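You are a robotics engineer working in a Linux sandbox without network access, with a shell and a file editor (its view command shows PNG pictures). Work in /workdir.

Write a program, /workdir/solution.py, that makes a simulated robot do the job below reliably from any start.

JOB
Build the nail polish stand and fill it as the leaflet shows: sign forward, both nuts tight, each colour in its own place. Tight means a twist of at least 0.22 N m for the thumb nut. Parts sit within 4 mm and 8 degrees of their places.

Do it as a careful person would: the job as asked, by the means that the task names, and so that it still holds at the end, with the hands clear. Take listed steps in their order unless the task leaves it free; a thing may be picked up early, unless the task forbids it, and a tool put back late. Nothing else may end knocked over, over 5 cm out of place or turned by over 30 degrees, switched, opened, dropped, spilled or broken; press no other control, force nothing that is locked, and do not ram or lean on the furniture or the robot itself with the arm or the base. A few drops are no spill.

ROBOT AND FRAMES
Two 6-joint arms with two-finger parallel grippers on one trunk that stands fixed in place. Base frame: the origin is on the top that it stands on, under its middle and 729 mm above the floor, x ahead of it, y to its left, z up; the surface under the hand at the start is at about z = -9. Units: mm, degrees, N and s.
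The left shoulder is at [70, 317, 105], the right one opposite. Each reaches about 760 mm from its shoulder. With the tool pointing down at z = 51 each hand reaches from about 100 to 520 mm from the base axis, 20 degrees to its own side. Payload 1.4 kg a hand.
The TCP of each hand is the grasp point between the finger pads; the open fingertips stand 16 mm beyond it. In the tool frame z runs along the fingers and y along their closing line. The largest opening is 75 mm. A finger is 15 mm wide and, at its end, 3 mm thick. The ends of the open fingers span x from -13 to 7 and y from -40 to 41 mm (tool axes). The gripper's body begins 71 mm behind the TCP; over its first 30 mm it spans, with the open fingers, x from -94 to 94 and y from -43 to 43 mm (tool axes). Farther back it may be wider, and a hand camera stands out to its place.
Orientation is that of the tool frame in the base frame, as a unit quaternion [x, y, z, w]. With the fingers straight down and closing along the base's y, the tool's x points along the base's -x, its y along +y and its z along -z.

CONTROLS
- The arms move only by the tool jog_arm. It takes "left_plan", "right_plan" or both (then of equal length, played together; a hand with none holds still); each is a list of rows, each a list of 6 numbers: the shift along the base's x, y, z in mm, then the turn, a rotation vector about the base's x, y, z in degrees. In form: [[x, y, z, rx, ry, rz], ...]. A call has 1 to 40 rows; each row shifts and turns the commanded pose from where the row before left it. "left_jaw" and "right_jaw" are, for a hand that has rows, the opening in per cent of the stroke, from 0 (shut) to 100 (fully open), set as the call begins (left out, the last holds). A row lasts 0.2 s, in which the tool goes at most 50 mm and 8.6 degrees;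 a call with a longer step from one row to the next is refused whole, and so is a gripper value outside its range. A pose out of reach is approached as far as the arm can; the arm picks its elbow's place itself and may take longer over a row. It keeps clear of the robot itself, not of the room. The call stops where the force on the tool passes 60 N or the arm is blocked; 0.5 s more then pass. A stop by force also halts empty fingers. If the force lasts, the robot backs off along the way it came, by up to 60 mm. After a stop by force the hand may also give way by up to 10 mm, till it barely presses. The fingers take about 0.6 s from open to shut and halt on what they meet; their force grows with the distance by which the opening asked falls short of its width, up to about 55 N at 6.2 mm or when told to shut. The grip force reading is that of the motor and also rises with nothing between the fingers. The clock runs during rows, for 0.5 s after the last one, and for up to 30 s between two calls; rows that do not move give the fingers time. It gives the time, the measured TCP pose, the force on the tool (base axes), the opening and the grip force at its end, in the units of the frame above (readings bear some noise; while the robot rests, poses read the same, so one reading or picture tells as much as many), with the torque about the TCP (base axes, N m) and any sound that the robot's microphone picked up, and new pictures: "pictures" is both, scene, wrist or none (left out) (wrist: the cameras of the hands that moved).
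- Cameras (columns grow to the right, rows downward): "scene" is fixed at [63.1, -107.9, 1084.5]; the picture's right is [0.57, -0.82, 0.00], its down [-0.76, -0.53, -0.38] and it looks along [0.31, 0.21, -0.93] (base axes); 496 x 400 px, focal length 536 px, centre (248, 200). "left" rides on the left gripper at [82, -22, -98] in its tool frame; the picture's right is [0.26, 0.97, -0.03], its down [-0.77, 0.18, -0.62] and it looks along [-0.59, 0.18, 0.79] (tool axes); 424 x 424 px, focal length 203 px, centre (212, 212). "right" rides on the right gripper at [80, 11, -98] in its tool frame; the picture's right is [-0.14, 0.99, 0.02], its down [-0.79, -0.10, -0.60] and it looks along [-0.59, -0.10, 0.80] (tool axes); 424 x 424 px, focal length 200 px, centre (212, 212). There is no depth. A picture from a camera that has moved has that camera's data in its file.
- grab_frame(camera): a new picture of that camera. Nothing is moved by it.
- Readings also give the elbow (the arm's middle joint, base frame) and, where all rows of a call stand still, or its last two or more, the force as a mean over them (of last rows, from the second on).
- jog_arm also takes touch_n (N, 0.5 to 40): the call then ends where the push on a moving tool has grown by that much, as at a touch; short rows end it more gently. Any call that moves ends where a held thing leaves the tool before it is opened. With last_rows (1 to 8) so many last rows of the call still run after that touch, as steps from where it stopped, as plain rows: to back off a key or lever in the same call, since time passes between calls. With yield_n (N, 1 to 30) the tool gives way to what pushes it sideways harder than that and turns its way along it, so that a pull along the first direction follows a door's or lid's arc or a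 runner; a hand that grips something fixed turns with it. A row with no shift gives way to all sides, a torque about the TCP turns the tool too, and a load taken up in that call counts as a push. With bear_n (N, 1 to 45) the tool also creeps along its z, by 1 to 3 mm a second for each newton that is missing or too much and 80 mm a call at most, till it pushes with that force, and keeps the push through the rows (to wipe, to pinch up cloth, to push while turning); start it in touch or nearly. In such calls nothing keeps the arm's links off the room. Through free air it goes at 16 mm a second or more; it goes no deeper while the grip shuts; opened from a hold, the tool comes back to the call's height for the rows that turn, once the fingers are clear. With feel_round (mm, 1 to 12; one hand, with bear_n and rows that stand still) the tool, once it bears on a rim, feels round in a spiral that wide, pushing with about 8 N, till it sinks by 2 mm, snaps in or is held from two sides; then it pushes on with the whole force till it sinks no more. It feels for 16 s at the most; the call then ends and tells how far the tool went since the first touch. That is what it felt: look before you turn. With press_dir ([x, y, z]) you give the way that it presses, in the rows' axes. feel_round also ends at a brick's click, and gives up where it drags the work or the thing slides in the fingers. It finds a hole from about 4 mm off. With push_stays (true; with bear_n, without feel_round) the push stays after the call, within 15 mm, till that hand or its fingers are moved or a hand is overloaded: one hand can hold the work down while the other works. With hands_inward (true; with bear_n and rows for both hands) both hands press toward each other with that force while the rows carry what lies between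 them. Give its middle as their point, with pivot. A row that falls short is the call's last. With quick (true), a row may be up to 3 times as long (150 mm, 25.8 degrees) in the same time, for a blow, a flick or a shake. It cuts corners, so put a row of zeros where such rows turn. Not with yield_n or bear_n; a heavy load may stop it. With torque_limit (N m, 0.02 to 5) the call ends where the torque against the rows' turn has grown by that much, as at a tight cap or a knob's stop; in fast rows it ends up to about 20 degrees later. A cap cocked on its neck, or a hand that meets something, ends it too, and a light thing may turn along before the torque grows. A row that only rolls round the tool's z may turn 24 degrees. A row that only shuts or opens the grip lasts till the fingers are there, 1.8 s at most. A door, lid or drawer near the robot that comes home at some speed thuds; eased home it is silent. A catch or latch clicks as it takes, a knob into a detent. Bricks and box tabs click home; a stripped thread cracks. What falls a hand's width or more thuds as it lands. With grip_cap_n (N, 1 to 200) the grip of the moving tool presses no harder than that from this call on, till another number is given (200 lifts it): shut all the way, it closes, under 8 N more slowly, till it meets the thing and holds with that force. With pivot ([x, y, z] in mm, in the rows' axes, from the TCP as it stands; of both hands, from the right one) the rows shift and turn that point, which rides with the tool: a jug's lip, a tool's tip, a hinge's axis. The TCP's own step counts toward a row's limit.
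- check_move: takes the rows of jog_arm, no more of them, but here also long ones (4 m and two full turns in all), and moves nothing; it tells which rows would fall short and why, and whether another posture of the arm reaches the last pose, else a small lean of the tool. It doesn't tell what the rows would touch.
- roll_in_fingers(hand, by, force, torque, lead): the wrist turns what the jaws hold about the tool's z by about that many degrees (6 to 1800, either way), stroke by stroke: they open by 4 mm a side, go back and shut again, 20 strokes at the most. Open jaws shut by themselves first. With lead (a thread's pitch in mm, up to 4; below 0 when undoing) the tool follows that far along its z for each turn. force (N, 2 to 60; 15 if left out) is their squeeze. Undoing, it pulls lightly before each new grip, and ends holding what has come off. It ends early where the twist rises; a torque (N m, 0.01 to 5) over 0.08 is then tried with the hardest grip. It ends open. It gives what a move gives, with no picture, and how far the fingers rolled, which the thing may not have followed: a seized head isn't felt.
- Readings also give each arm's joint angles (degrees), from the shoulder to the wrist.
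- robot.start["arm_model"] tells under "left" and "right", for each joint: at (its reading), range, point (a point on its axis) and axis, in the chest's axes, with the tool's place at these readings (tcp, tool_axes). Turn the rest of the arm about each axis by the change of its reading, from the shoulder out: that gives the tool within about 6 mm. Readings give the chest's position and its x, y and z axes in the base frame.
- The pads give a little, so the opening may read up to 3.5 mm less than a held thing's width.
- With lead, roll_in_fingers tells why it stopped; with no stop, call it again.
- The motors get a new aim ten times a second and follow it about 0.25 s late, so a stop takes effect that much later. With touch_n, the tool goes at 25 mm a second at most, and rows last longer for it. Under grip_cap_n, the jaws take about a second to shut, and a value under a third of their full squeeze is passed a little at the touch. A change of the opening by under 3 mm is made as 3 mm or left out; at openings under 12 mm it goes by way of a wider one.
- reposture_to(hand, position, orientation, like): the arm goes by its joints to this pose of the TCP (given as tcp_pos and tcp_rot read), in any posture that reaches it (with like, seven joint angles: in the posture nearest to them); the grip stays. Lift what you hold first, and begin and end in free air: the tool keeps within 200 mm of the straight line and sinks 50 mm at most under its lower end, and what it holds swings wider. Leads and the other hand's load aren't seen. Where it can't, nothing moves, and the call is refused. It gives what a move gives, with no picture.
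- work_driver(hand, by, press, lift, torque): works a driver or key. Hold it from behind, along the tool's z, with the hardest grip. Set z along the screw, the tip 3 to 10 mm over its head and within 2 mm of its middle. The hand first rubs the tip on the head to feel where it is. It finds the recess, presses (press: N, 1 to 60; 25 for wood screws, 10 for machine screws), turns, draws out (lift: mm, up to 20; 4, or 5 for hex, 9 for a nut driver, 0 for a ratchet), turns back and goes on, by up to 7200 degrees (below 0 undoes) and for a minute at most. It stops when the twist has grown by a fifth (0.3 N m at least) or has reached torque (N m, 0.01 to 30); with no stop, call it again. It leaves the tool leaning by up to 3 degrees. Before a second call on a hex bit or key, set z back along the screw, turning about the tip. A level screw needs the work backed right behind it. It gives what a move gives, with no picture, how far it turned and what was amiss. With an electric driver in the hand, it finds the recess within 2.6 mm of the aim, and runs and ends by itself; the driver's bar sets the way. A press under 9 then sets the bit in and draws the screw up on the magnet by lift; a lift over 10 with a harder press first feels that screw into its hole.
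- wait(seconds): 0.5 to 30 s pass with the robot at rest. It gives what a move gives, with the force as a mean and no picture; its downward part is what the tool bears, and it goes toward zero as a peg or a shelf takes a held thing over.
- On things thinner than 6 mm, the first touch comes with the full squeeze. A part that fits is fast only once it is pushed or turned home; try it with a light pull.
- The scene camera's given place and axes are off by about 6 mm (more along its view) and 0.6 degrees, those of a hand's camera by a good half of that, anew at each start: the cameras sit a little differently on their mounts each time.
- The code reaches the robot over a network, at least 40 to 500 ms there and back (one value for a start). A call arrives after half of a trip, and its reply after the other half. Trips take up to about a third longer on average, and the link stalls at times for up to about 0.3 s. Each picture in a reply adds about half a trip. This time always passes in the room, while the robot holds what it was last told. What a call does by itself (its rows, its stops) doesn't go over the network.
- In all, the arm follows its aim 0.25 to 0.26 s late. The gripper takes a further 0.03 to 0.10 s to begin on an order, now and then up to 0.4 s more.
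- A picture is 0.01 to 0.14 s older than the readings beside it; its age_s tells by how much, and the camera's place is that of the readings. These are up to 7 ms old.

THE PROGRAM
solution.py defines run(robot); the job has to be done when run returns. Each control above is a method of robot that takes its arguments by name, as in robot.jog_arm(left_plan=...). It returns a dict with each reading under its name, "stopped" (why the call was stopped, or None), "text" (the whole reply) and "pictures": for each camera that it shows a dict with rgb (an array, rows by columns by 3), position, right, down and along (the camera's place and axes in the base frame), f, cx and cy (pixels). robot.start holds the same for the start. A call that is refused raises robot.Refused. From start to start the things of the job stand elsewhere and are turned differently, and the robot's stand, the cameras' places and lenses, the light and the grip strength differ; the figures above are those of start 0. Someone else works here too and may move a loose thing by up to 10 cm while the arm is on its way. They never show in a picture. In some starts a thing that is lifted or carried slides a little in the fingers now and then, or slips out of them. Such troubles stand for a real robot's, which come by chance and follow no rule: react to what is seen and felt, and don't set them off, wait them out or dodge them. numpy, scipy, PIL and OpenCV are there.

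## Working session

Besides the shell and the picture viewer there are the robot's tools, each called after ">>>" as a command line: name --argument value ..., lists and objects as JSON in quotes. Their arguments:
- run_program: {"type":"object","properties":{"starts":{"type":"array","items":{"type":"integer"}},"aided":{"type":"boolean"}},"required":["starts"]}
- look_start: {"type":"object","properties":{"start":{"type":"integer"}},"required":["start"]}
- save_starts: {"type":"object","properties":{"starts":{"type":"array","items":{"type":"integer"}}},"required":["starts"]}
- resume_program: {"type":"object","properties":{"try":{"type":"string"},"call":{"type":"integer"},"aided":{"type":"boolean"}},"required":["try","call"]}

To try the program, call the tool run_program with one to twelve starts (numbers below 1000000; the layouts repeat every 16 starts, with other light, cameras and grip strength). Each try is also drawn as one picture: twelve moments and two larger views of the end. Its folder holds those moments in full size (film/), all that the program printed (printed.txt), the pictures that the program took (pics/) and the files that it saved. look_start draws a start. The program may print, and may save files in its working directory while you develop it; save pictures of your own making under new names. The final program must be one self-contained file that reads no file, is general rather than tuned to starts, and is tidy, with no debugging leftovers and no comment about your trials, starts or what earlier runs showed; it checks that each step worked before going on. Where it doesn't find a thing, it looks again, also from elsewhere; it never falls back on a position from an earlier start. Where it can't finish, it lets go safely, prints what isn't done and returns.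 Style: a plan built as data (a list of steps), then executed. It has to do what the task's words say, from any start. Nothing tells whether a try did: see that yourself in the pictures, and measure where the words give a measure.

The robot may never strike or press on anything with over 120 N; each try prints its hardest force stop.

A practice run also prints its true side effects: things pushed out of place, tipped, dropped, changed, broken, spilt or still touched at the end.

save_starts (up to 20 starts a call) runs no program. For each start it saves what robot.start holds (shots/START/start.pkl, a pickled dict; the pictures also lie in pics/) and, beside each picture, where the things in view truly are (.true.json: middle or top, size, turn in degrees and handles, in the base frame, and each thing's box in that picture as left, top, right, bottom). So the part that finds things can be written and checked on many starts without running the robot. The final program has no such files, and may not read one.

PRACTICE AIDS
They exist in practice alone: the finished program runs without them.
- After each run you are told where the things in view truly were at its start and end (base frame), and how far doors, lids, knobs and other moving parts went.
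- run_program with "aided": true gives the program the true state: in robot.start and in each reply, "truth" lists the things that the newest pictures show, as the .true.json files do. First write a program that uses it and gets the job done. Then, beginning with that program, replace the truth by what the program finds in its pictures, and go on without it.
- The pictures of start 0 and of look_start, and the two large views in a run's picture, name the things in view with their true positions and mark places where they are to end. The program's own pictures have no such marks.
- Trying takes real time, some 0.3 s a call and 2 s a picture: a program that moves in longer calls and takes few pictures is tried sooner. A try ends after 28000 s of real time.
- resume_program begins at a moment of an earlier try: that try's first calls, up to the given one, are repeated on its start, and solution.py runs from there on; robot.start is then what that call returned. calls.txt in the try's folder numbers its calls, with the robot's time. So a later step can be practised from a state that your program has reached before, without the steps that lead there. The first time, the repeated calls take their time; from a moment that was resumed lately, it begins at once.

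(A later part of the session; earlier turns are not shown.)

```bash
cd /workdir && ls && wc -l src/*.py && cat dev/mk.sh && cat dev/e1.py && cat dev/prelude.py
```

```text
dev
pics
runs
shots
solution.py
src
src_030.tgz
start0
t1.py
v
   339 src/arms.py
   240 src/calib.py
    71 src/colours.py
   111 src/edges.py
   180 src/estimate.py
   129 src/find.py
   181 src/grasps.py
   154 src/hand.py
   612 src/job.py
   104 src/kin.py
    94 src/parts.py
   305 src/scene.py
   152 src/shape.py
  2672 total
cd /workdir; (for f in kin calib shape edges estimate hand parts arms find colours scene grasps job; do cat src/$f.py; done; cat dev/prelude.py dev/$1) > solution.py; python -c "import solution"
RESUME=None
def run(robot):
    r=Rec(robot)
    try:
        w=restore('/workdir/runs/%s_start%s/ck/%d.pkl'%RESUME,r)[0] if RESUME else Worker(r)
        carry_out(r,w);checkpoint(w)
    except Exception: log(traceback.format_exc());print(traceback.format_exc()[-200:])


# ---- DEV prelude
import os, pickle, traceback
np.set_printoptions(precision=2, suppress=True, linewidth=220)
cv2.setNumThreads(1)
class Rec:
    calls = 0; t = 0; last = None
    def __init__(s, r):
        s.r = r; s.start = r.start; s.Refused = r.Refused
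        for k in ('rp', 'tr', 'ck', 'ov'):
            b = '/tmp/bulk/%s/%s' % (os.path.basename(os.getcwd()), k)
            try:
                if not os.path.lexists(k): os.makedirs(b, exist_ok=True); os.symlink(b, k)
            except OSError: pass
    def __getattr__(s, n):
        f = getattr(s.r, n)
        def g(**k):
            Rec.calls += 1; d = f(**k)
            if n == 'check_move':
                if 'short' in d['text']: log('   >> CHECK', d['text'][:260])
                return d
            Rec.t = d.get('time_s', Rec.t); Rec.last = d
            with open('replies.txt', 'a') as o: o.write('#%d %s %s\n%s\n' % (Rec.calls, n, {a: (len(b) if isinstance(b, list) else b) for a, b in k.items()}, d['text']))
            if d.get('pictures'):
                os.makedirs('rp', exist_ok=True); pickle.dump(d, open('rp/%d.pkl' % Rec.calls, 'wb'))
            extra = [l for l in d['text'].split('\n') if l.strip() and not l.startswith(('left_', 'right_', 'time_s', 'chest', 'left joints', 'right joints'))]
            extra = [l for l in extra if 'icture' not in l and 'rows' not in l[:40]] if not d.get('stopped') else extra
            if d.get('truth') and d.get('pictures'): log(repr(d['truth']), file='truth.txt')
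            if extra: log('   >>', ' | '.join(extra)[:300])
            return d
        return g
def log(*a, file='log.txt'):
    with open(file, 'a') as o: print('%d %.0f' % (Rec.calls, Rec.t), *[('%.2f' % x if isinstance(x, float) else x) for x in a], file=o)
def show(E, shots, s=2):
    os.makedirs('ov', exist_ok=True); ims = []
    for v in shots[:4]:
        v.refresh(); im = cv2.resize(v.rgb, None, fx=s, fy=s, interpolation=cv2.INTER_CUBIC)
        for t in E.things:
            m = E.match(v, t, 2)
            if not len(m.points): continue
            m.equations(t.pose_in(v), .6)
            for p, e in zip(m.pixels, m.miss): cv2.circle(im, tuple(np.round((p + .5) * s - .5).astype(int)), 1, (0, 255, 0) if abs(e) < .5 else (0, 80, 255) if abs(e) < 1 else (255, 0, 0), -1)
        ims.append(im[:640][::-1, ::-1, ::-1])
    if ims: cv2.imwrite('ov/%04d.jpg' % Rec.calls, np.hstack(ims), [1, 88])
class _P(pickle.Pickler):
    def persistent_id(s, o):
        if isinstance(o, Rec): return 'robot'
        if isinstance(o, (type, Shape)):
            for k, v in globals().items():
                if v is o and k[0].isupper() and k != 'Rotation': return k
def checkpoint(*state):
    os.makedirs('ck', exist_ok=True)
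    with open('ck/%d.pkl' % Rec.calls, 'wb') as f: _P(f).dump((Rec.calls, state))
    log('CHECKPOINT cpu %.0f' % time.process_time())
def restore(path, robot=None):
    u = pickle.Unpickler(open(path, 'rb'))
    class U(pickle.Unpickler):
        def persistent_load(s, k): return robot if k == 'robot' else globals()[k]
    Rec.calls, state = U(open(path, 'rb')).load()
    return state
def record(*state):
    os.makedirs('tr', exist_ok=True)
    with open('tr/%d.pkl' % Rec.calls, 'wb') as f: _P(f).dump((Rec.calls, state))
```

```bash
cd /workdir && sed -n 1,330p src/job.py
```

```text
# ---------------------------------------------------------------- handling the parts

# Joint angles from which the two cameras together see the whole bench.
SURVEY = {"left": ((35, -17, 6, -10, 12, 38), (36, -2, -6, -8, 22, 78), (50, 4, -14, -8, -8, 95),
                   (32, -6, -2, -22, -10, -15), (50, -16, 3, -8, -25, -70), (19, 0, -6, -15, -40, -62),
                   (0, -35, 15, -8, 0, 0), (-21, -8, -1, -10, 32, 56), (-8, -2, -10, -10, -12, 88),
                   (-36, -14, 0, -8, 0, 6), (-42, -4, -3, -20, 25, 45), (4, -12, -2, -8, 14, -88)),
          "right": ((-20, -30, 12, -8, 4, 15), (-35, -5, -3, -14, 30, 50), (-25, -20, 6, -8, -10, 100),
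                    (-9, -8, 0, -15, -24, -45), (15, -4, -8, -8, 12, -88), (4, 3, -11, -22, 0, 0),
                    (-18, -10, 2, -8, 40, 78), (35, -26, 9, -8, -6, -16), (40, -3, -4, -15, -35, -60),
                    (26, -4, -2, -27, 13, 20), (22, -2, -9, -8, -5, 75), (45, -11, -2, -10, -2, -5))}

# Where the kit lays out each kind of part, and the spots to look at for a part that is not there.
LAID_OUT = {"side": BOARD_AREA, "sign": BOARD_AREA, "shelf": BOARD_AREA,
            "nut": ((-112, -370), (218, -110)), "bottle": ((-112, 60), (218, 400))}
SEARCH_SPOTS = [(x, y) for x in (-150, 0, 160) for y in (400, 240, 80, -80, -240, -400, -560, 540)] + [(300, -240), (300, 400)]

# The points that enter a seat first, how deep they go, the part's pose against its seat as they enter,
# and the half width and the height of the space to be watched there.
Fit = collections.namedtuple("Fit", "feet depth entering watched", defaults=[pose(), (8, 2)])
FITS = {"side": Fit(((-73, 0, 0),), RAIL_TOP, pose((5, 0, 3.8), rot(-3 * EY))),
        "shelf": Fit(((0, -RAIL_Y, 0), (0, RAIL_Y, 0)), TAB_TOP),
        "sign": Fit(((0, -RAIL_Y, 0), (0, RAIL_Y, 0)), STUD_TOP - POST_TOP),
        "nut": Fit(((0, 0, 0),), STUD_TOP - THREAD_START, watched=(12, 2)),
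        "bottle": Fit(((0, 0, 0),), SHELF_TOP - POCKET_FLOOR, watched=(13, 22))}
FULL_GRIP, BOTTLE_GRIP, RUNNING_GRIP = 200, 30, 16

# Twists in N m: at which a nut is felt to seat, the least that counts as tight with a margin, and the aim.
SEATING_TWIST, LEAST_TWIST, TIGHT_TWIST = 0.08, 0.28, 0.37


class Worker:
    def __init__(self, robot):
        self.scene = Scene(robot.start)
        self.drive = Drive(robot, self.scene)
        self.arms = [Arm(side, self.drive, self.scene) for side in SIDES]
        self.arms[0].other, self.arms[1].other = self.arms[::-1]
        self.random = np.random.default_rng(0)
        self.colours, self.done, self.failures = {}, set(), 0
        self.unseen, self.vain_searches = collections.Counter(), 0
        self.last_seen = {name: np.mean(area, 0) for name, area in LAID_OUT.items()} | {"bottle": np.array([60, 390])}

    # ---- looking

    def survey(self):
        """Calibrate the arms and find the base and all loose parts."""
        shots = []
        if not self.scene.base:
            paths = {}
            for arm in self.arms:
                T = tool_at(arm.side, arm.q)
                across = cross(unit((T[:3, 3] - ARM_FOOT[arm.side]) * (1, 1, 0)), EZ)
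                raised = [pose((*T[:2, 3], z), rot(across * lean) @ T[:3, :3]) for z, lean in ((170, 14), (225, 28))]
                paths[arm.side] = paced(arm.side, [arm.q] + [joints_for(arm.side, T)[0] for T in raised * int(T[2, 3] < 170)])
            self.drive.play(paths)
            for views in zip(*SURVEY.values()):
                shots += self.drive.play({side: paced(side, [self.drive.command[side], np.array(q, float)])
                                          for side, q in zip(SURVEY, views)}, look=SIDES)
            self.scene.calibrate(shots)
            for name, area in LAID_OUT.items():
                self.scene.find(shots, name, area)
            self.scene.note_looks(shots, self.scene.things)
        self.find_missing(shots)

    def look_at(self, points, count=2, **wishes):
        """Shots of some points from different sides, by the free hands in turn."""
        shots = []
        for arm in sorted(self.arms, key=lambda arm: np.linalg.norm(ARM_FOOT[arm.side] - points[0])) * count:
            if len(shots) < count and not arm.held:
                view = arm.viewpoint(points, unlike=[shot.camera[:3, 3] for shot in shots], **wishes)
                if view is not None:
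                    with contextlib.suppress(NoWay):
                        arm.other.go_home()
                        shots += arm.travel(view, look=[arm.side])
                        self.scene.align(shots[-1:])
                        show(self.scene, shots[-1:])  # DEV
        if not shots:
            raise NoWay("no camera gets a view")
        return shots

    def searches(self, name, survey):
        """Shots, with the area and the rest poses to be looked for in them, outward from where a part was last seen."""
        if survey:
            yield survey, LAID_OUT[name], [pose()]
        last, shots, reach = self.last_seen[name], [], 110 + SHAPES[name].radius
        spots = [last] + sorted(np.array(SEARCH_SPOTS), key=lambda spot: np.linalg.norm(spot - last))
        for spot in spots[:3] + spots[:7] + spots if self.vain_searches < 2 else ():
            if spot is last:
                self.scene.mirages.clear()
            log("search", name, spot)  # DEV
            points = apply(self.scene.bench, self.scene.ground((spot - 60, spot + 60), 60).reshape(-1, 3) + 12 * EZ)
            with contextlib.suppress(NoWay):
                shots = shots[-9:] + self.look_at(points, 2 if shots else 3, elevation=60, reach=(220, 420))
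            if shots:
                yield shots, (spot - reach, spot + reach), [pose()] + FALLEN[name]
        self.vain_searches += 1
        raise Failed("a %s is nowhere to be seen" % name)

    def find_missing(self, survey=()):
        """Search for each part that is not known."""
        scene = self.scene
        for name in filter(scene.missing, SHAPES):
            for shots, area, rests in self.searches(name, survey):
                doubts = 0
                for thing in scene.suspects(shots, name, area, rests, LYING_ANYHOW):
                    if scene.missing(name) and doubts < 2 and scene.merit(shots, thing, LYING_ANYHOW) > 0.47:
                        doubts += not self.confirm(thing, shots)
                if not scene.missing(name):
                    break

    def confirm(self, thing, shots):
        """Look at a suspected thing from close by, and take it up if it is there."""
        scene, suspected = self.scene, thing.T
        scene.doubt(thing, LYING_ANYHOW)
        close = self.look_at([thing.middle], elevation=55, reach=(1.5 * thing.shape.radius + 100, 420))
        shots = close + nearest_shots(shots, thing.middle, 2)
        fits = scene.refit(shots, thing, AT_REST, SUPPORT_TO_FIND[thing.name])
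        if not fits or thing.name == "side" and colour_share(close, "pink", apply(thing.T, SIDE.solids[:, :3])).mean() < 0.5:
            scene.things.remove(thing)
            scene.mirages.append(suspected)
            return False
        scene.track(shots, thing, LYING_ANYHOW)
        scene.note_looks(shots, [thing])
        log("found", thing.name, (inv(scene.base.T) @ thing.T)[:3, 3], thing.T[:3, 2], share(scene.support.get(thing, (0, 0))))  # DEV
        return True

    def lose(self, thing, point):
        """Forget a thing, so that it is searched for from this point."""
        self.scene.things.remove(thing)
        self.last_seen[thing.name] = apply(inv(self.scene.bench), point)[:2]

    def track(self, shots, thing, sigma):
        seen = self.scene.track(shots, thing, sigma)
        if not self.scene.stand_seen():
            raise Failed("the stand is not where it was")
        return seen

    def measure(self, thing, shots):
        """Measure a thing at rest, and make sure that those around it are still in their places."""
        gone = self.scene.gone(shots, thing.T[:3, 3]) if self.track(shots, thing, AT_REST) else [thing]
        for lost in gone:
            self.lose(lost, lost.T[:3, 3])
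        if gone:
            raise Failed("a %s is not where it was" % gone[0].name)

    def measure_held(self, arm, shots, within=np.inf):
        """Measure the thing in a hand; it must not have slipped by more than so many mm.

        A thing that stays hard to see, but that the fingers still feel, is taken to be as it was.
        """
        if arm.width < 2 or not self.track(shots, arm.held, IN_HAND):
            self.unseen[arm.held] += 1
            if self.unseen[arm.held] < 3 or arm.width < max(2, arm.grasp.width - 4):
                raise Failed("the %s is not seen in the hand" % arm.held.name)
        slip = difference(arm.held.T @ arm.grasp.T, pose())
        if np.linalg.norm(slip * (1, 1, 1, 0, 0.6, 0)) > within:
            log("SLIP", slip)  # DEV
            raise Failed("the %s slipped in the fingers" % arm.held.name)

    def read_leaflet(self):
        """Read which colour belongs in which pocket."""
        leaflet, readings = self.scene.bench @ LEAFLET_POSE, []
        for _ in range(3):
            points = apply(leaflet, np.vstack([PRINTED_RINGS, PRINTED_NUTS]) - EX)
            for shot in self.look_at(points, reach=(110, 260), facing=-leaflet[:3, 0]):
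                if seen := printed_tones(shot, leaflet):
                    readings.append(seen[0])
                    leaflet = seen[1]
                    log("leaflet", name_colours(seen[0], IN_PRINT), seen[0].round(2).tolist(), file="leaflet.txt")  # DEV
            if len(readings) > 1:
                names, misfit, lead = name_colours(np.median(readings, 0), IN_PRINT)
                if misfit < 0.6 and lead > 0.015 and sum(name_colours(seen, IN_PRINT)[0] == names for seen in readings) > 1:
                    self.colours = dict(zip(POCKETS, names))
                    return
        raise Failed("the leaflet's colours are not clear")

    def watch(self, arm, points, tools):
        """Bring the other hand's camera to where it sees these points while this hand goes through some poses."""
        solids = [solid for T in tools for solid in arm.solids(arm.calibration.readings_for(T))] + arm.solids()
        view = arm.other.viewpoint(points, solids, [(tools[0] @ arm.calibration.mount)[:3, 3]], 30)
        if view is None:
            arm.other.go_home()
        elif view is not arm.other.q:
            arm.other.travel(view)

    # ---- moving parts

    def plan_hops(self, things, seat):
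        """The part among these that is best brought to a seat, and the hops that bring it there."""
        choices = []
        for thing in things:
            room = self.arms[0].room([thing])
            start = InHand(self.arms[SIDES.index(thing.holder)]) if thing.holder else Station(thing, thing.T, room, TILTS_TO_TAKE)
            end = Station(thing, self.scene.on_stand(*seat), room, TILTS_TO_FIT)
            choices.append((thing, [best_hop(self.arms, start, end)], start, end))
        best = min(choices, key=lambda choice: cost_of(choice[1]))[:2]
        for thing, _, start, end in sorted(choices, key=lambda choice: choice[0].T[0, 3]):
            if cost_of(best[1]) > 7.5 and len(best[1]) == 1:
                stops = (stop_at(thing, T, end.room) for T in self.scene.free_places(thing, self.random))
                best = min(best, (thing, best_hops(self.arms, start, end, stops) or [None]), key=lambda choice: cost_of(choice[1]))
        if not all(best[1]):
            self.clear_around(things[0])
            raise Failed("no grip brings the %s to its place" % things[0].name)
        log("hops", [(h.arm.side, round(h.cost, 1), h.grip.T[:3, 3], h.grip.T[:3, 2], (inv(self.scene.base.T) @ h.goal)[:3, 3]) for h in best[1]])  # DEV
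        return best

    def take(self, thing, hop):
        """Grip a part and lift it; if it slips at that, set it back."""
        arm, scene = hop.arm, self.scene

        def at_grip(out=0.0):
            return shifted(thing.T @ hop.take.turn @ hop.grip.T, hop.take.away * out)

        with arm.trying(at_grip()):
            shots = arm.travel(at_grip(1), hop.grip.opening, [arm.side])
            self.measure(thing, shots)
            if thing.name in ("nut", "bottle"):
                named, lying = scene.bottles_by_colour(), thing.T
                scene.note_looks(shots, [thing])
                if named != scene.bottles_by_colour() or thing.T is not lying:
                    raise Failed("the %s looks different from close by" % thing.name)
            arm.settle(at_grip(0.9), hop.take.away, 2.5)
            arm.grasp, arm.way_out = hop.grip, hop.take.away
            self.measure(thing, arm.move(shifted(at_grip(), 3 * unit(hop.take.away)), 6, look=[arm.side]))
            arm.settle(at_grip(), hop.take.away)
            arm.grip(0, grip_cap_n=BOTTLE_GRIP if thing.name == "bottle" else FULL_GRIP)
            log("gripped", arm.width, self.drive.reply[arm.side + "_finger_force"], difference(arm.tool, at_grip()))  # DEV
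            if abs(arm.width - hop.grip.width + 0.6) > 3:
                raise Failed("the fingers missed the " + thing.name)
        arm.taken = thing.T @ hop.take.turn, arm.tool, hop.take.away
        along_pads = difference(inv(arm.tool) @ at_grip(), pose()) * (1, 0, 1, 0, 1, 0)
        thing.T, thing.holder, arm.held = nudged(pose(), along_pads) @ inv(hop.grip.T), arm.side, thing
        scene.doubt(thing, IN_HAND)
        arm.lift(LIFT, 4)
        arm.way_out = None
        with contextlib.suppress(Failed):
            return self.measure_held(arm, arm.look(), 6)
        lifted = arm.tool
        self.watch(arm, apply(lifted, [thing.middle, (0, 0, 16)]), [lifted, arm.taken[1]])
        arm.return_to(lifted)
        try:
            self.measure_held(arm, self.drive.play({}, look=SIDES), 6)
        except Failed:
            if arm.width > 2:
                self.set_back(arm)
            raise

    def set_back(self, arm):
        """Set the held thing down where it was taken; a side may need some tries to find its rack."""
        (origin, taken_at, away), thing = arm.taken, arm.held

        def height():
            return thing.shape.lowest(arm.tool @ thing.T) - thing.shape.lowest(origin)

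        arm.return_to(shifted(taken_at, EZ * LIFT))
        arm.way_out = away
        arm.move(pose((*taken_at[:2, 3], arm.tool[2, 3] - height() - 2), taken_at[:3, :3]), 3, touching=True)
        arm.move(arm.carrying(origin, -2), 3, touching=True)
        for stray in self.random.normal(0, (1, 1, 0), (6, 3)):
            if thing.name == "side" and height() > 5:
                arm.dip(*(arm.carrying(shifted(origin, stray), height() + z) for z in (4, -5)), touching=True)
                arm.move(arm.carrying(shifted(origin, stray), max(height() - 8, -2)), 3, touching=True)
        self.release(arm, origin)

    def release(self, arm, T, look=()):
        """Let go of the held thing at about this pose, draw back and see where it is."""
        thing = arm.held
        thing.T, thing.holder, arm.held = T, None, None
        self.scene.doubt(thing, AT_REST)
        arm.grip(arm.width + 6)
        self.measure(thing, self.draw_back(arm, look or [arm.side]))
        log("released", difference(thing.T, T))  # DEV

    def draw_back(self, arm, look=()):
        """Open the fingers and take them away from what is between them."""
        way, arm.way_out = arm.way_out, None
        arm.grip(arm.grasp.opening)
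        return arm.move(shifted(arm.tool, way), 7, look=look)

    def set_down(self, thing, hop):
        """Stand the held thing on the board."""
        arm, goal, floor = hop.arm, hop.goal @ hop.leave.turn, thing.shape.lowest(hop.goal)
        goal = shifted(goal, EZ * (floor - thing.shape.lowest(goal)))
        self.measure_held(arm, arm.travel(arm.carrying(goal, LIFT - 3), look=[arm.side]), 8)
        arm.way_out = hop.leave.away
        arm.move(arm.carrying(goal, 5), 5)
        for press in (1, 3, 5) if thing.name == "nut" else (3, 6, 9):
            self.measure_held(arm, arm.move(arm.carrying(goal, -press), 2.5, touching=True, look=[arm.side]))
            log("set down", difference(arm.tool @ thing.T, goal))  # DEV
            if thing.shape.lowest(arm.tool @ thing.T) < floor + 1.2:
                break
        self.release(arm, hop.goal)

    def enter(self, thing, hop):
        """Peck at a seat till the part's feet are in it; gives the correction of the aim and the last height."""
        arm, fit, scene = hop.arm, FITS[thing.name], self.scene

        def entering():
            return shifted(scene.true_seat(thing.name, hop.goal, fit) @ fit.entering @ hop.leave.turn, EZ * fit.depth)

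        def dip(high, low, **options):
            return arm.dip(*(arm.carrying(nudged(entering(), aim + stray), height) for height in (high, low)), **options)

        aim, stray, press = np.r_[-7 * (thing.name == "shelf") * hop.goal[:3, 0], 0, 0, 0], np.zeros(6), 4.0
        half, high = fit.watched
        points = [apply(hop.goal, foot) + (x, y, fit.depth + z) for foot in fit.feet
                  for x, y, z in itertools.product((-half, half), (-half, half), {2, high})]
        above = arm.carrying(nudged(hop.goal @ hop.leave.turn, aim), LIFT)
        arm.travel(above)
        self.watch(arm, points, [arm.carrying(hop.goal @ hop.leave.turn)])
        arm.return_to(above)
        self.measure_held(arm, self.drive.play({}, look=SIDES), 7)
        arm.way_out = hop.leave.away
        if aim.any():
            dip(9, 4)
        aim[:] = 0
        self.measure_held(arm, dip(6, 2.5, look=SIDES), 7)
        for attempt in range(10):
            scene.shaken()
            self.measure_held(arm, dip(4.5, -press, touching=True, look=SIDES), 9)
            miss = apply(arm.tool @ thing.T, fit.feet) - apply(entering(), fit.feet)
            log("peck", (miss @ hop.goal[:3, :3]).ravel(), difference(arm.tool @ thing.T, entering())[3:], aim, press)  # DEV
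            if miss[:, 2].max() < -2 and np.abs(miss[:, :2]).max() < 3.5:
                return aim + stray, fit.depth - press
            turned = difference(arm.tool @ thing.T, entering())[3:] * (0.3, 0.3, thing.name in ("side", "shelf", "sign"))
            aim -= max(0.3, 1 / (attempt + 1.6)) * (np.r_[miss.mean(0)[:2], 0, turned] - stray)
            stray[:2] = self.random.normal(0, 0.6 * (attempt > 2), 2)
            if miss[:, 2].min() > 0.6 and press < 7 or miss[:, 2].mean() < -1.2 and press < 8:
```

```bash
cd /workdir && sed -n 330,612p src/job.py
```

```text
            if miss[:, 2].min() > 0.6 and press < 7 or miss[:, 2].mean() < -1.2 and press < 8:
                press += 1.5
        raise Failed("the %s does not go in" % thing.name)

    def fit(self, thing, hop):
        """Set the held part into its seat."""
        arm, fit = hop.arm, FITS[thing.name]
        aim, height = self.enter(thing, hop)
        seat = nudged(self.scene.true_seat(thing.name, hop.goal, fit), aim)
        level = pose(-fit.entering[0, 3] * EX)
        ways = [(fit.entering, height), (level @ pose((0, 0, fit.entering[2, 3]), fit.entering[:3, :3]), height),
                (level, max(height - 3, -2.5)), (pose(), -2.5)]
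        for press, within in ((4, 2.2), (6, 2.5), (8, 3), (0, 0.4 * fit.depth)):
            ways = [arm.carrying(seat @ T @ hop.leave.turn, z) for T, z in ways]
            self.scene.shaken()
            path = [q for a, b in zip(ways, ways[1:]) for q in arm.line(a, b, 2)]
            self.measure_held(arm, arm.follow(path, touching=True, look=SIDES))
            left = apply(inv(seat) @ arm.tool @ thing.T, [*fit.feet, -np.array(fit.feet[0])])[:, 2]
            log("home", left, difference(arm.tool @ thing.T, seat @ hop.leave.turn))  # DEV
            if left.max() < within:
                self.scene.shaken()
                return self.release(arm, self.scene.true_seat(thing.name, hop.goal, fit), SIDES)
            ways = [(pose((x, y, 0)), -press) for x, y in ((0, 0), (4, 0), (0, 4), (-4, 0), (0, -4), (0, 0))]
        raise Failed("the %s does not go home" % thing.name)

    def sits_in(self, thing, seat):
        off = inv(self.scene.on_stand(*seat)) @ thing.T
        straight = min(off[2, 2], off[0, 0] if thing.name in ("side", "sign") else 1)
        return np.linalg.norm(apply(off, thing.shape.centre) - thing.shape.centre) < 3.6 and straight > math.cos(math.radians(5))

    def seen_in(self, thing, seat):
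        """Whether a thing sits in a seat; in doubt it is looked at once more."""
        if not self.sits_in(thing, seat):
            self.measure(thing, self.look_at([thing.middle], reach=(2 * thing.shape.radius + 80, 420)))
        return self.sits_in(thing, seat)

    def place(self, name, seat):
        """Bring a part to its seat; a bottle has to be of the colour that the leaflet shows there."""
        self.find_missing()
        goal = self.scene.on_stand(*seat)
        things = [self.scene.bottles_by_colour()[self.colours[seat]]] if name == "bottle" else self.scene.all(name, loose=True)
        begun = [thing for thing in things if thing.holder or np.linalg.norm((thing.T - goal)[:3, 3]) < 40]
        for arm in self.arms:
            if arm.held and arm.held not in things:
                self.put_away(arm)
        thing = next((thing for thing in begun if not thing.holder and self.seen_in(thing, seat)), None)
        if thing is None:
            thing, hops = self.plan_hops(begun or things, seat)
            thing.seat = None
            for hop in hops:
                if thing.holder:
                    hop.arm.grasp = hop.grip
                else:
                    self.take(thing, hop)
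                with hop.arm.trying(hop.goal @ hop.leave.turn @ hop.grip.T):
                    (self.fit if hop is hops[-1] or name == "side" else self.set_down)(thing, hop)
            if not self.seen_in(thing, seat):
                raise Failed("the %s does not sit right" % name)
        thing.seat = seat

    def check_sign(self):
        """See that the lettering faces the front."""
        sign, = self.scene.all("sign")
        points = apply(sign.T, [(-4, y, z) for y in (-50, 50) for z in (10, 38)])
        if not self.scene.face_sign(self.look_at(points, 1, elevation=25, facing=-sign.T[:3, 0]), sign):
            sign.seat = None
            raise Failed("the sign faces the back")

    def tighten(self, seat):
        """Run a nut down its stud in a grip that slips once it seats, then draw it up in a firm one."""
        scene, nut = self.scene, next(nut for nut in self.scene.all("nut") if nut.seat == seat)
        low = pose(apply(scene.base.T, (*seat[:2], POST_TOP + SIGN_BAR)))
        ease, arm, grip, first = best_stroke(self.arms, shifted(low, 1.5 * EZ), self.arms[0].room([nut]))
        log("stroke", ease, arm.side, grip.T[:3, 2], first)  # DEV
        if ease < 0:
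            raise Failed("no hand can turn the nut")

        def at(angle, height=1.5):
            return pose(nut.T[:3, 3] + EZ * height, rot(EZ * (first - angle))) @ grip.T

        def angle_now():
            return wrap(first - yaw_of(arm.tool @ inv(grip.T)))

        def swing(start, end, step, height=1.5, pause=0, **options):
            angles = [start] * pause + list(np.linspace(start, end, math.ceil(abs(end - start) / step) + 1))
            return arm.follow([arm.calibration.readings_for(at(angle, height)) for angle in angles], **options)

        def let_go(end, look):
            shots = swing(angle_now(), end, 8, pause=3, opening=grip.opening, look=look)
            if shots:
                scene.shaken(0.6)
                self.measure(nut, shots)
                log("nut", (inv(low) @ nut.T)[:3, 3])  # DEV

        def twist_now():
            return self.drive.reply[arm.side + "_torque"][2] - np.median(idles)

        def draw_up(press):
            """Turn on while the nut resists; gives the twist that it has taken, and whether the stand turned along."""
            yaw, twists, widths, slid = yaw_of(scene.base.T), [0], [], False
            for angle in np.arange(0, STROKE - 4, 4):
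                swing(angle, angle + 4, 2, 1.5 - press, touching=True)
                twists.append(twist_now())
                widths.append(arm.width)
                if twists[-1] > 2 * SEATING_TWIST:
                    scene.shaken(3)
                    scene.track(self.drive.play({}, look=SIDES), nut, AT_REST)
                    slid = abs(yaw_of(scene.base.T) - yaw) > 1.2
                log("twist", angle, twists[-1], yaw_of(scene.base.T) - yaw, arm.width, self.drive.command[arm.side] - arm.q)  # DEV
                runs_free = angle > 6 and max(twists[-2:]) < SEATING_TWIST and np.ptp(widths[-3:]) < 0.3
                if slid or runs_free or np.mean(twists[-2:]) > TIGHT_TWIST:
                    break
            return np.convolve(twists, (0.5, 0.5)).max(), slid

        arm.travel(at(STROKE / 2, 20), grip.opening)
        self.watch(arm, apply(nut.T, [(x, y, 8) for x in (-14, 14) for y in (-14, 14)]), [at(a) for a in (0, STROKE / 2, STROKE)])
        self.measure(nut, arm.travel(at(STROKE / 2, 18), look=SIDES))
        arm.settle(at(STROKE / 2, 16), EZ, 2)
        arm.grasp, arm.way_out = grip, EZ * 20
        arm.move(at(STROKE / 2, 2.5), 5)
        idles, press = [0.07] * 3, 0
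        for stroke in range(45):
            let_go(0, SIDES * (stroke % 4 == 0))
            nearly_down = nut.T[2, 3] - low[2, 3] < 1 or stroke > 22 or idles[-1] - np.median(idles) > SEATING_TWIST
            arm.grip(0, grip_cap_n=FULL_GRIP if nearly_down else RUNNING_GRIP)
            if abs(arm.width - grip.width) > 3.5:
                raise Failed("the fingers missed the nut")
            twist, slid = draw_up(press) if nearly_down else (0, False)
            if twist > (LEAST_TWIST if slid else TIGHT_TWIST):
                break
            press = min(press + 7 * slid, 21)
            if twist < 2 * SEATING_TWIST:
                with contextlib.suppress(Stopped):
                    swing(angle_now() + 2, STROKE, 7.5, 0 if stroke < 3 else 1, touching=True, grip_cap_n=RUNNING_GRIP)
                idles.append(self.drive.reply[arm.side + "_torque"][2])
                log("idle", idles[-1], arm.width, self.drive.reply[arm.side + "_finger_force"])  # DEV
                nut.T = shifted(nut.T, -EZ * PITCH * STROKE / 360)
        else:
            raise Failed("the nut does not come tight")
        let_go(STROKE / 2, SIDES)
        self.measure(nut, self.draw_back(arm, SIDES))
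        log("nut", (inv(low) @ nut.T)[:3, 3])  # DEV
        if nut.T[2, 3] - low[2, 3] > 3:
            raise Failed("the nut is tight before it is down")
        print("A nut is tight at %.2f N m." % twist)

    def inspect(self):
        """See that every part sits in its seat and every bottle has its pocket's colour."""
        scene = self.scene
        scene.shaken(1)
        shots = self.look_at(apply(scene.base.T, np.add(POCKETS, (-15, 0, 25))), reach=(220, 420), facing=-scene.base.T[:3, 0])
        scene.note_looks(shots, scene.all("bottle"))
        colours = {bottle: colour for colour, bottle in scene.bottles_by_colour().items()}
        for bottle, colour in colours.items():
            self.measure(bottle, shots)
            log("inspect", colour, self.colours[bottle.seat], difference(bottle.T, scene.on_stand(*bottle.seat))[:3])  # DEV
            if colour != self.colours[bottle.seat] or not self.sits_in(bottle, bottle.seat):
                bottle.seat = None
        amiss = [thing.name for thing in scene.things if not (thing.seat and (thing.name == "nut" or self.sits_in(thing, thing.seat)))]
        if amiss:
            raise Failed("a %s is not in its place" % amiss[0])

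    # ---- getting out of trouble

    def recover(self):
        """Bring both hands back into free air and note what they have lost; after repeated failures, begin afresh."""
        for arm in self.arms:
            if arm.held and arm.width < 2:
                self.lose(arm.held, apply(arm.tool, arm.held.middle))
                arm.held = None
            if arm.way_out is not None and arm.held:
                arm.way_out = None
                arm.lift(LIFT - 4, 4)
            elif arm.way_out is not None:
                self.draw_back(arm)
            if arm.held and self.failures in (4, 8):
                self.set_back(arm)
        if self.scene.base and (self.failures in (2, 5) or not self.scene.stand_seen()):
            corners = apply(self.scene.base.T, list(itertools.product((-90, 90), (-120, 120), (10,))))
            self.scene.find_stand(self.look_at(corners, 4, elevation=55, reach=(340, 460)))
        for arm in self.arms:
            if self.scene.base and not arm.held:
                with contextlib.suppress(NoWay):
                    arm.go_home()

    def hop_aside(self, thing, start, shunned):
        """The best hop that brings a thing to a free place well away from a point, or None."""
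        room = self.arms[0].room([thing])
        places = [T for T in self.scene.free_places(thing, self.random, 60) if np.linalg.norm(T[:3, 3] - shunned) > 170]
        hops = filter(None, (best_hop(self.arms, start, Station(thing, T, room)) for T in places))
        return min(hops, key=lambda hop: hop.cost - 5 * hop.goal[2, 2], default=None)

    def put_away(self, arm):
        """Set the held thing down in a free place."""
        thing, hop = arm.held, self.hop_aside(arm.held, InHand(arm), ARM_FOOT[arm.side])
        if hop is None:
            raise Failed("there is no free place for the " + thing.name)
        arm.grasp = hop.grip
        (self.fit if thing.name == "side" else self.set_down)(thing, hop)

    def clear_around(self, thing):
        """Move aside a bottle that keeps the hands from a thing."""
        def can_take(without):
            station = Station(thing, thing.T, self.arms[0].room([thing, *without]))
            return any(station.hold(arm, grip).cost < np.inf for arm in self.arms for grip in station.grips)

        near = sorted((bottle for bottle in self.scene.all("bottle") if bottle is not thing),
                      key=lambda bottle: np.linalg.norm(bottle.middle - thing.middle) + 100 * bool(bottle.seat))
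        count = 0 if thing.holder else next((count for count in range(8) if can_take(near[:count])), 0)
        for bottle in near[:count][::-1]:
            if hop := self.hop_aside(bottle, Station(bottle, bottle.T, self.arms[0].room([bottle])), thing.middle):
                bottle.seat = None
                self.take(bottle, hop)
                return self.set_down(bottle, hop)

    def stand_clear(self):
        for arm in self.arms:
            if arm.held:
                self.set_back(arm)
        for arm in sorted(self.arms, key=lambda arm: -arm.tool[2, 3]):
            arm.go_home()


# ---------------------------------------------------------------- the plan

Step = collections.namedtuple("Step", "words action arguments", defaults=[()])
ROWS = ("back", "middle", "front")
PLAN = [
    Step("find the parts", Worker.survey),
    *[Step("fit the %s side" % side, Worker.place, ("side", seat)) for side, seat in zip(SIDES, SEATS["side"])],
    Step("read the colours from the leaflet", Worker.read_leaflet),
    *[Step("fit the %s shelf" % row, Worker.place, ("shelf", seat)) for row, seat in zip(ROWS, SEATS["shelf"])][::-1],
    Step("fit the sign", Worker.place, ("sign", SEATS["sign"][0])),
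    Step("check that the sign faces forward", Worker.check_sign),
    *[step for side, seat in zip(SIDES, SEATS["nut"])
      for step in (Step("put on the %s nut" % side, Worker.place, ("nut", seat)),
                   Step("tighten the %s nut" % side, Worker.tighten, (seat,)))],
    *[Step("fill pocket %d of the %s row" % (k % 4 + 1, ROWS[k // 4]), Worker.place, ("bottle", pocket))
      for k, pocket in enumerate(POCKETS)],
    Step("check the filled stand", Worker.inspect),
]
LAST_STEP = Step("take the hands clear", Worker.stand_clear)
MOST_ATTEMPTS = 10


def attempt(robot, worker, step):
    """Carry out a step; gives whether it worked."""
    checkpoint(worker)  # DEV
    log("STEP", step.words)  # DEV
    try:
        if worker.failures:
            worker.recover()
        step.action(worker, *step.arguments)
    except (Failed, robot.Refused, np.linalg.LinAlgError) as trouble:
        print("Trying to %s: %s." % (step.words, trouble))
        log("FAILED", trouble)  # DEV
        worker.failures += 1
        return False
    worker.failures = 0
    for arm in worker.arms:
        arm.balked.clear()
    return True


def steps_left(worker):
    filled = {(thing.name, thing.seat) for thing in worker.scene.things}
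    return [step for step in PLAN if not (step.arguments in filled if step.action is Worker.place else step.words in worker.done)]


def carry_out(robot, worker):
    attempts = collections.Counter()
    while (steps := steps_left(worker)) and attempts[steps[0]] < MOST_ATTEMPTS:
        attempts[steps[0]] += 1
        if attempt(robot, worker, steps[0]):
            worker.done.add(steps[0].words)
    if not any(attempt(robot, worker, LAST_STEP) for _ in range(5)):
        steps.append(LAST_STEP)
    steps = steps[:3]  # DEV
    print("Not done: %s." % "; ".join(step.words for step in steps) if steps else "The stand is built and filled.")


def run(robot):
    carry_out(robot, Worker(robot))
```

```bash
cd /workdir && sh dev/mk.sh e1.py && tar czf src_034.tgz src && ls runs | wc -l && find . -type f | wc -l && df -h /tmp /workdir | cat && free -m && python -m pyflakes solution.py 2>&1 | head
```

```text
87
6984
Filesystem      Size  Used Avail Use% Mounted on
/dev/vda        252G  6.7G   75G   9% /
/dev/vda        252G  6.7G   75G   9% /
               total        used        free      shared  buff/cache   available
Mem:            3983         403        3354          13         471        3580
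Swap:              0           0           0
python3.13: No module named pyflakes
```

```bash
cd /workdir && for d in runs/* shots pics dev v; do echo $(find $d -type f | wc -l) $d; done | sort -n | tail -22; du -sh /tmp/bulk
```

```text
7 runs/023_start99
7 runs/024_start99
7 runs/025_start99
7 runs/027_start114
7 runs/027_start119
7 runs/027_start96
7 runs/027_start99
57 dev
171 runs/033_start157
357 runs/033_start167
360 shots
386 runs/033_start168
436 runs/032_start174
454 runs/032_start173
498 runs/033_start163
510 runs/033_start176
514 runs/033_start171
530 runs/033_start164
578 runs/033_start165
582 runs/032_start160
602 runs/033_start175
632 runs/033_start161
3.4G	/tmp/bulk
```

```bash
cd /workdir && rm -rf runs/03[23]_*/pics && find . -type f | wc -l
```

```text
1018
```

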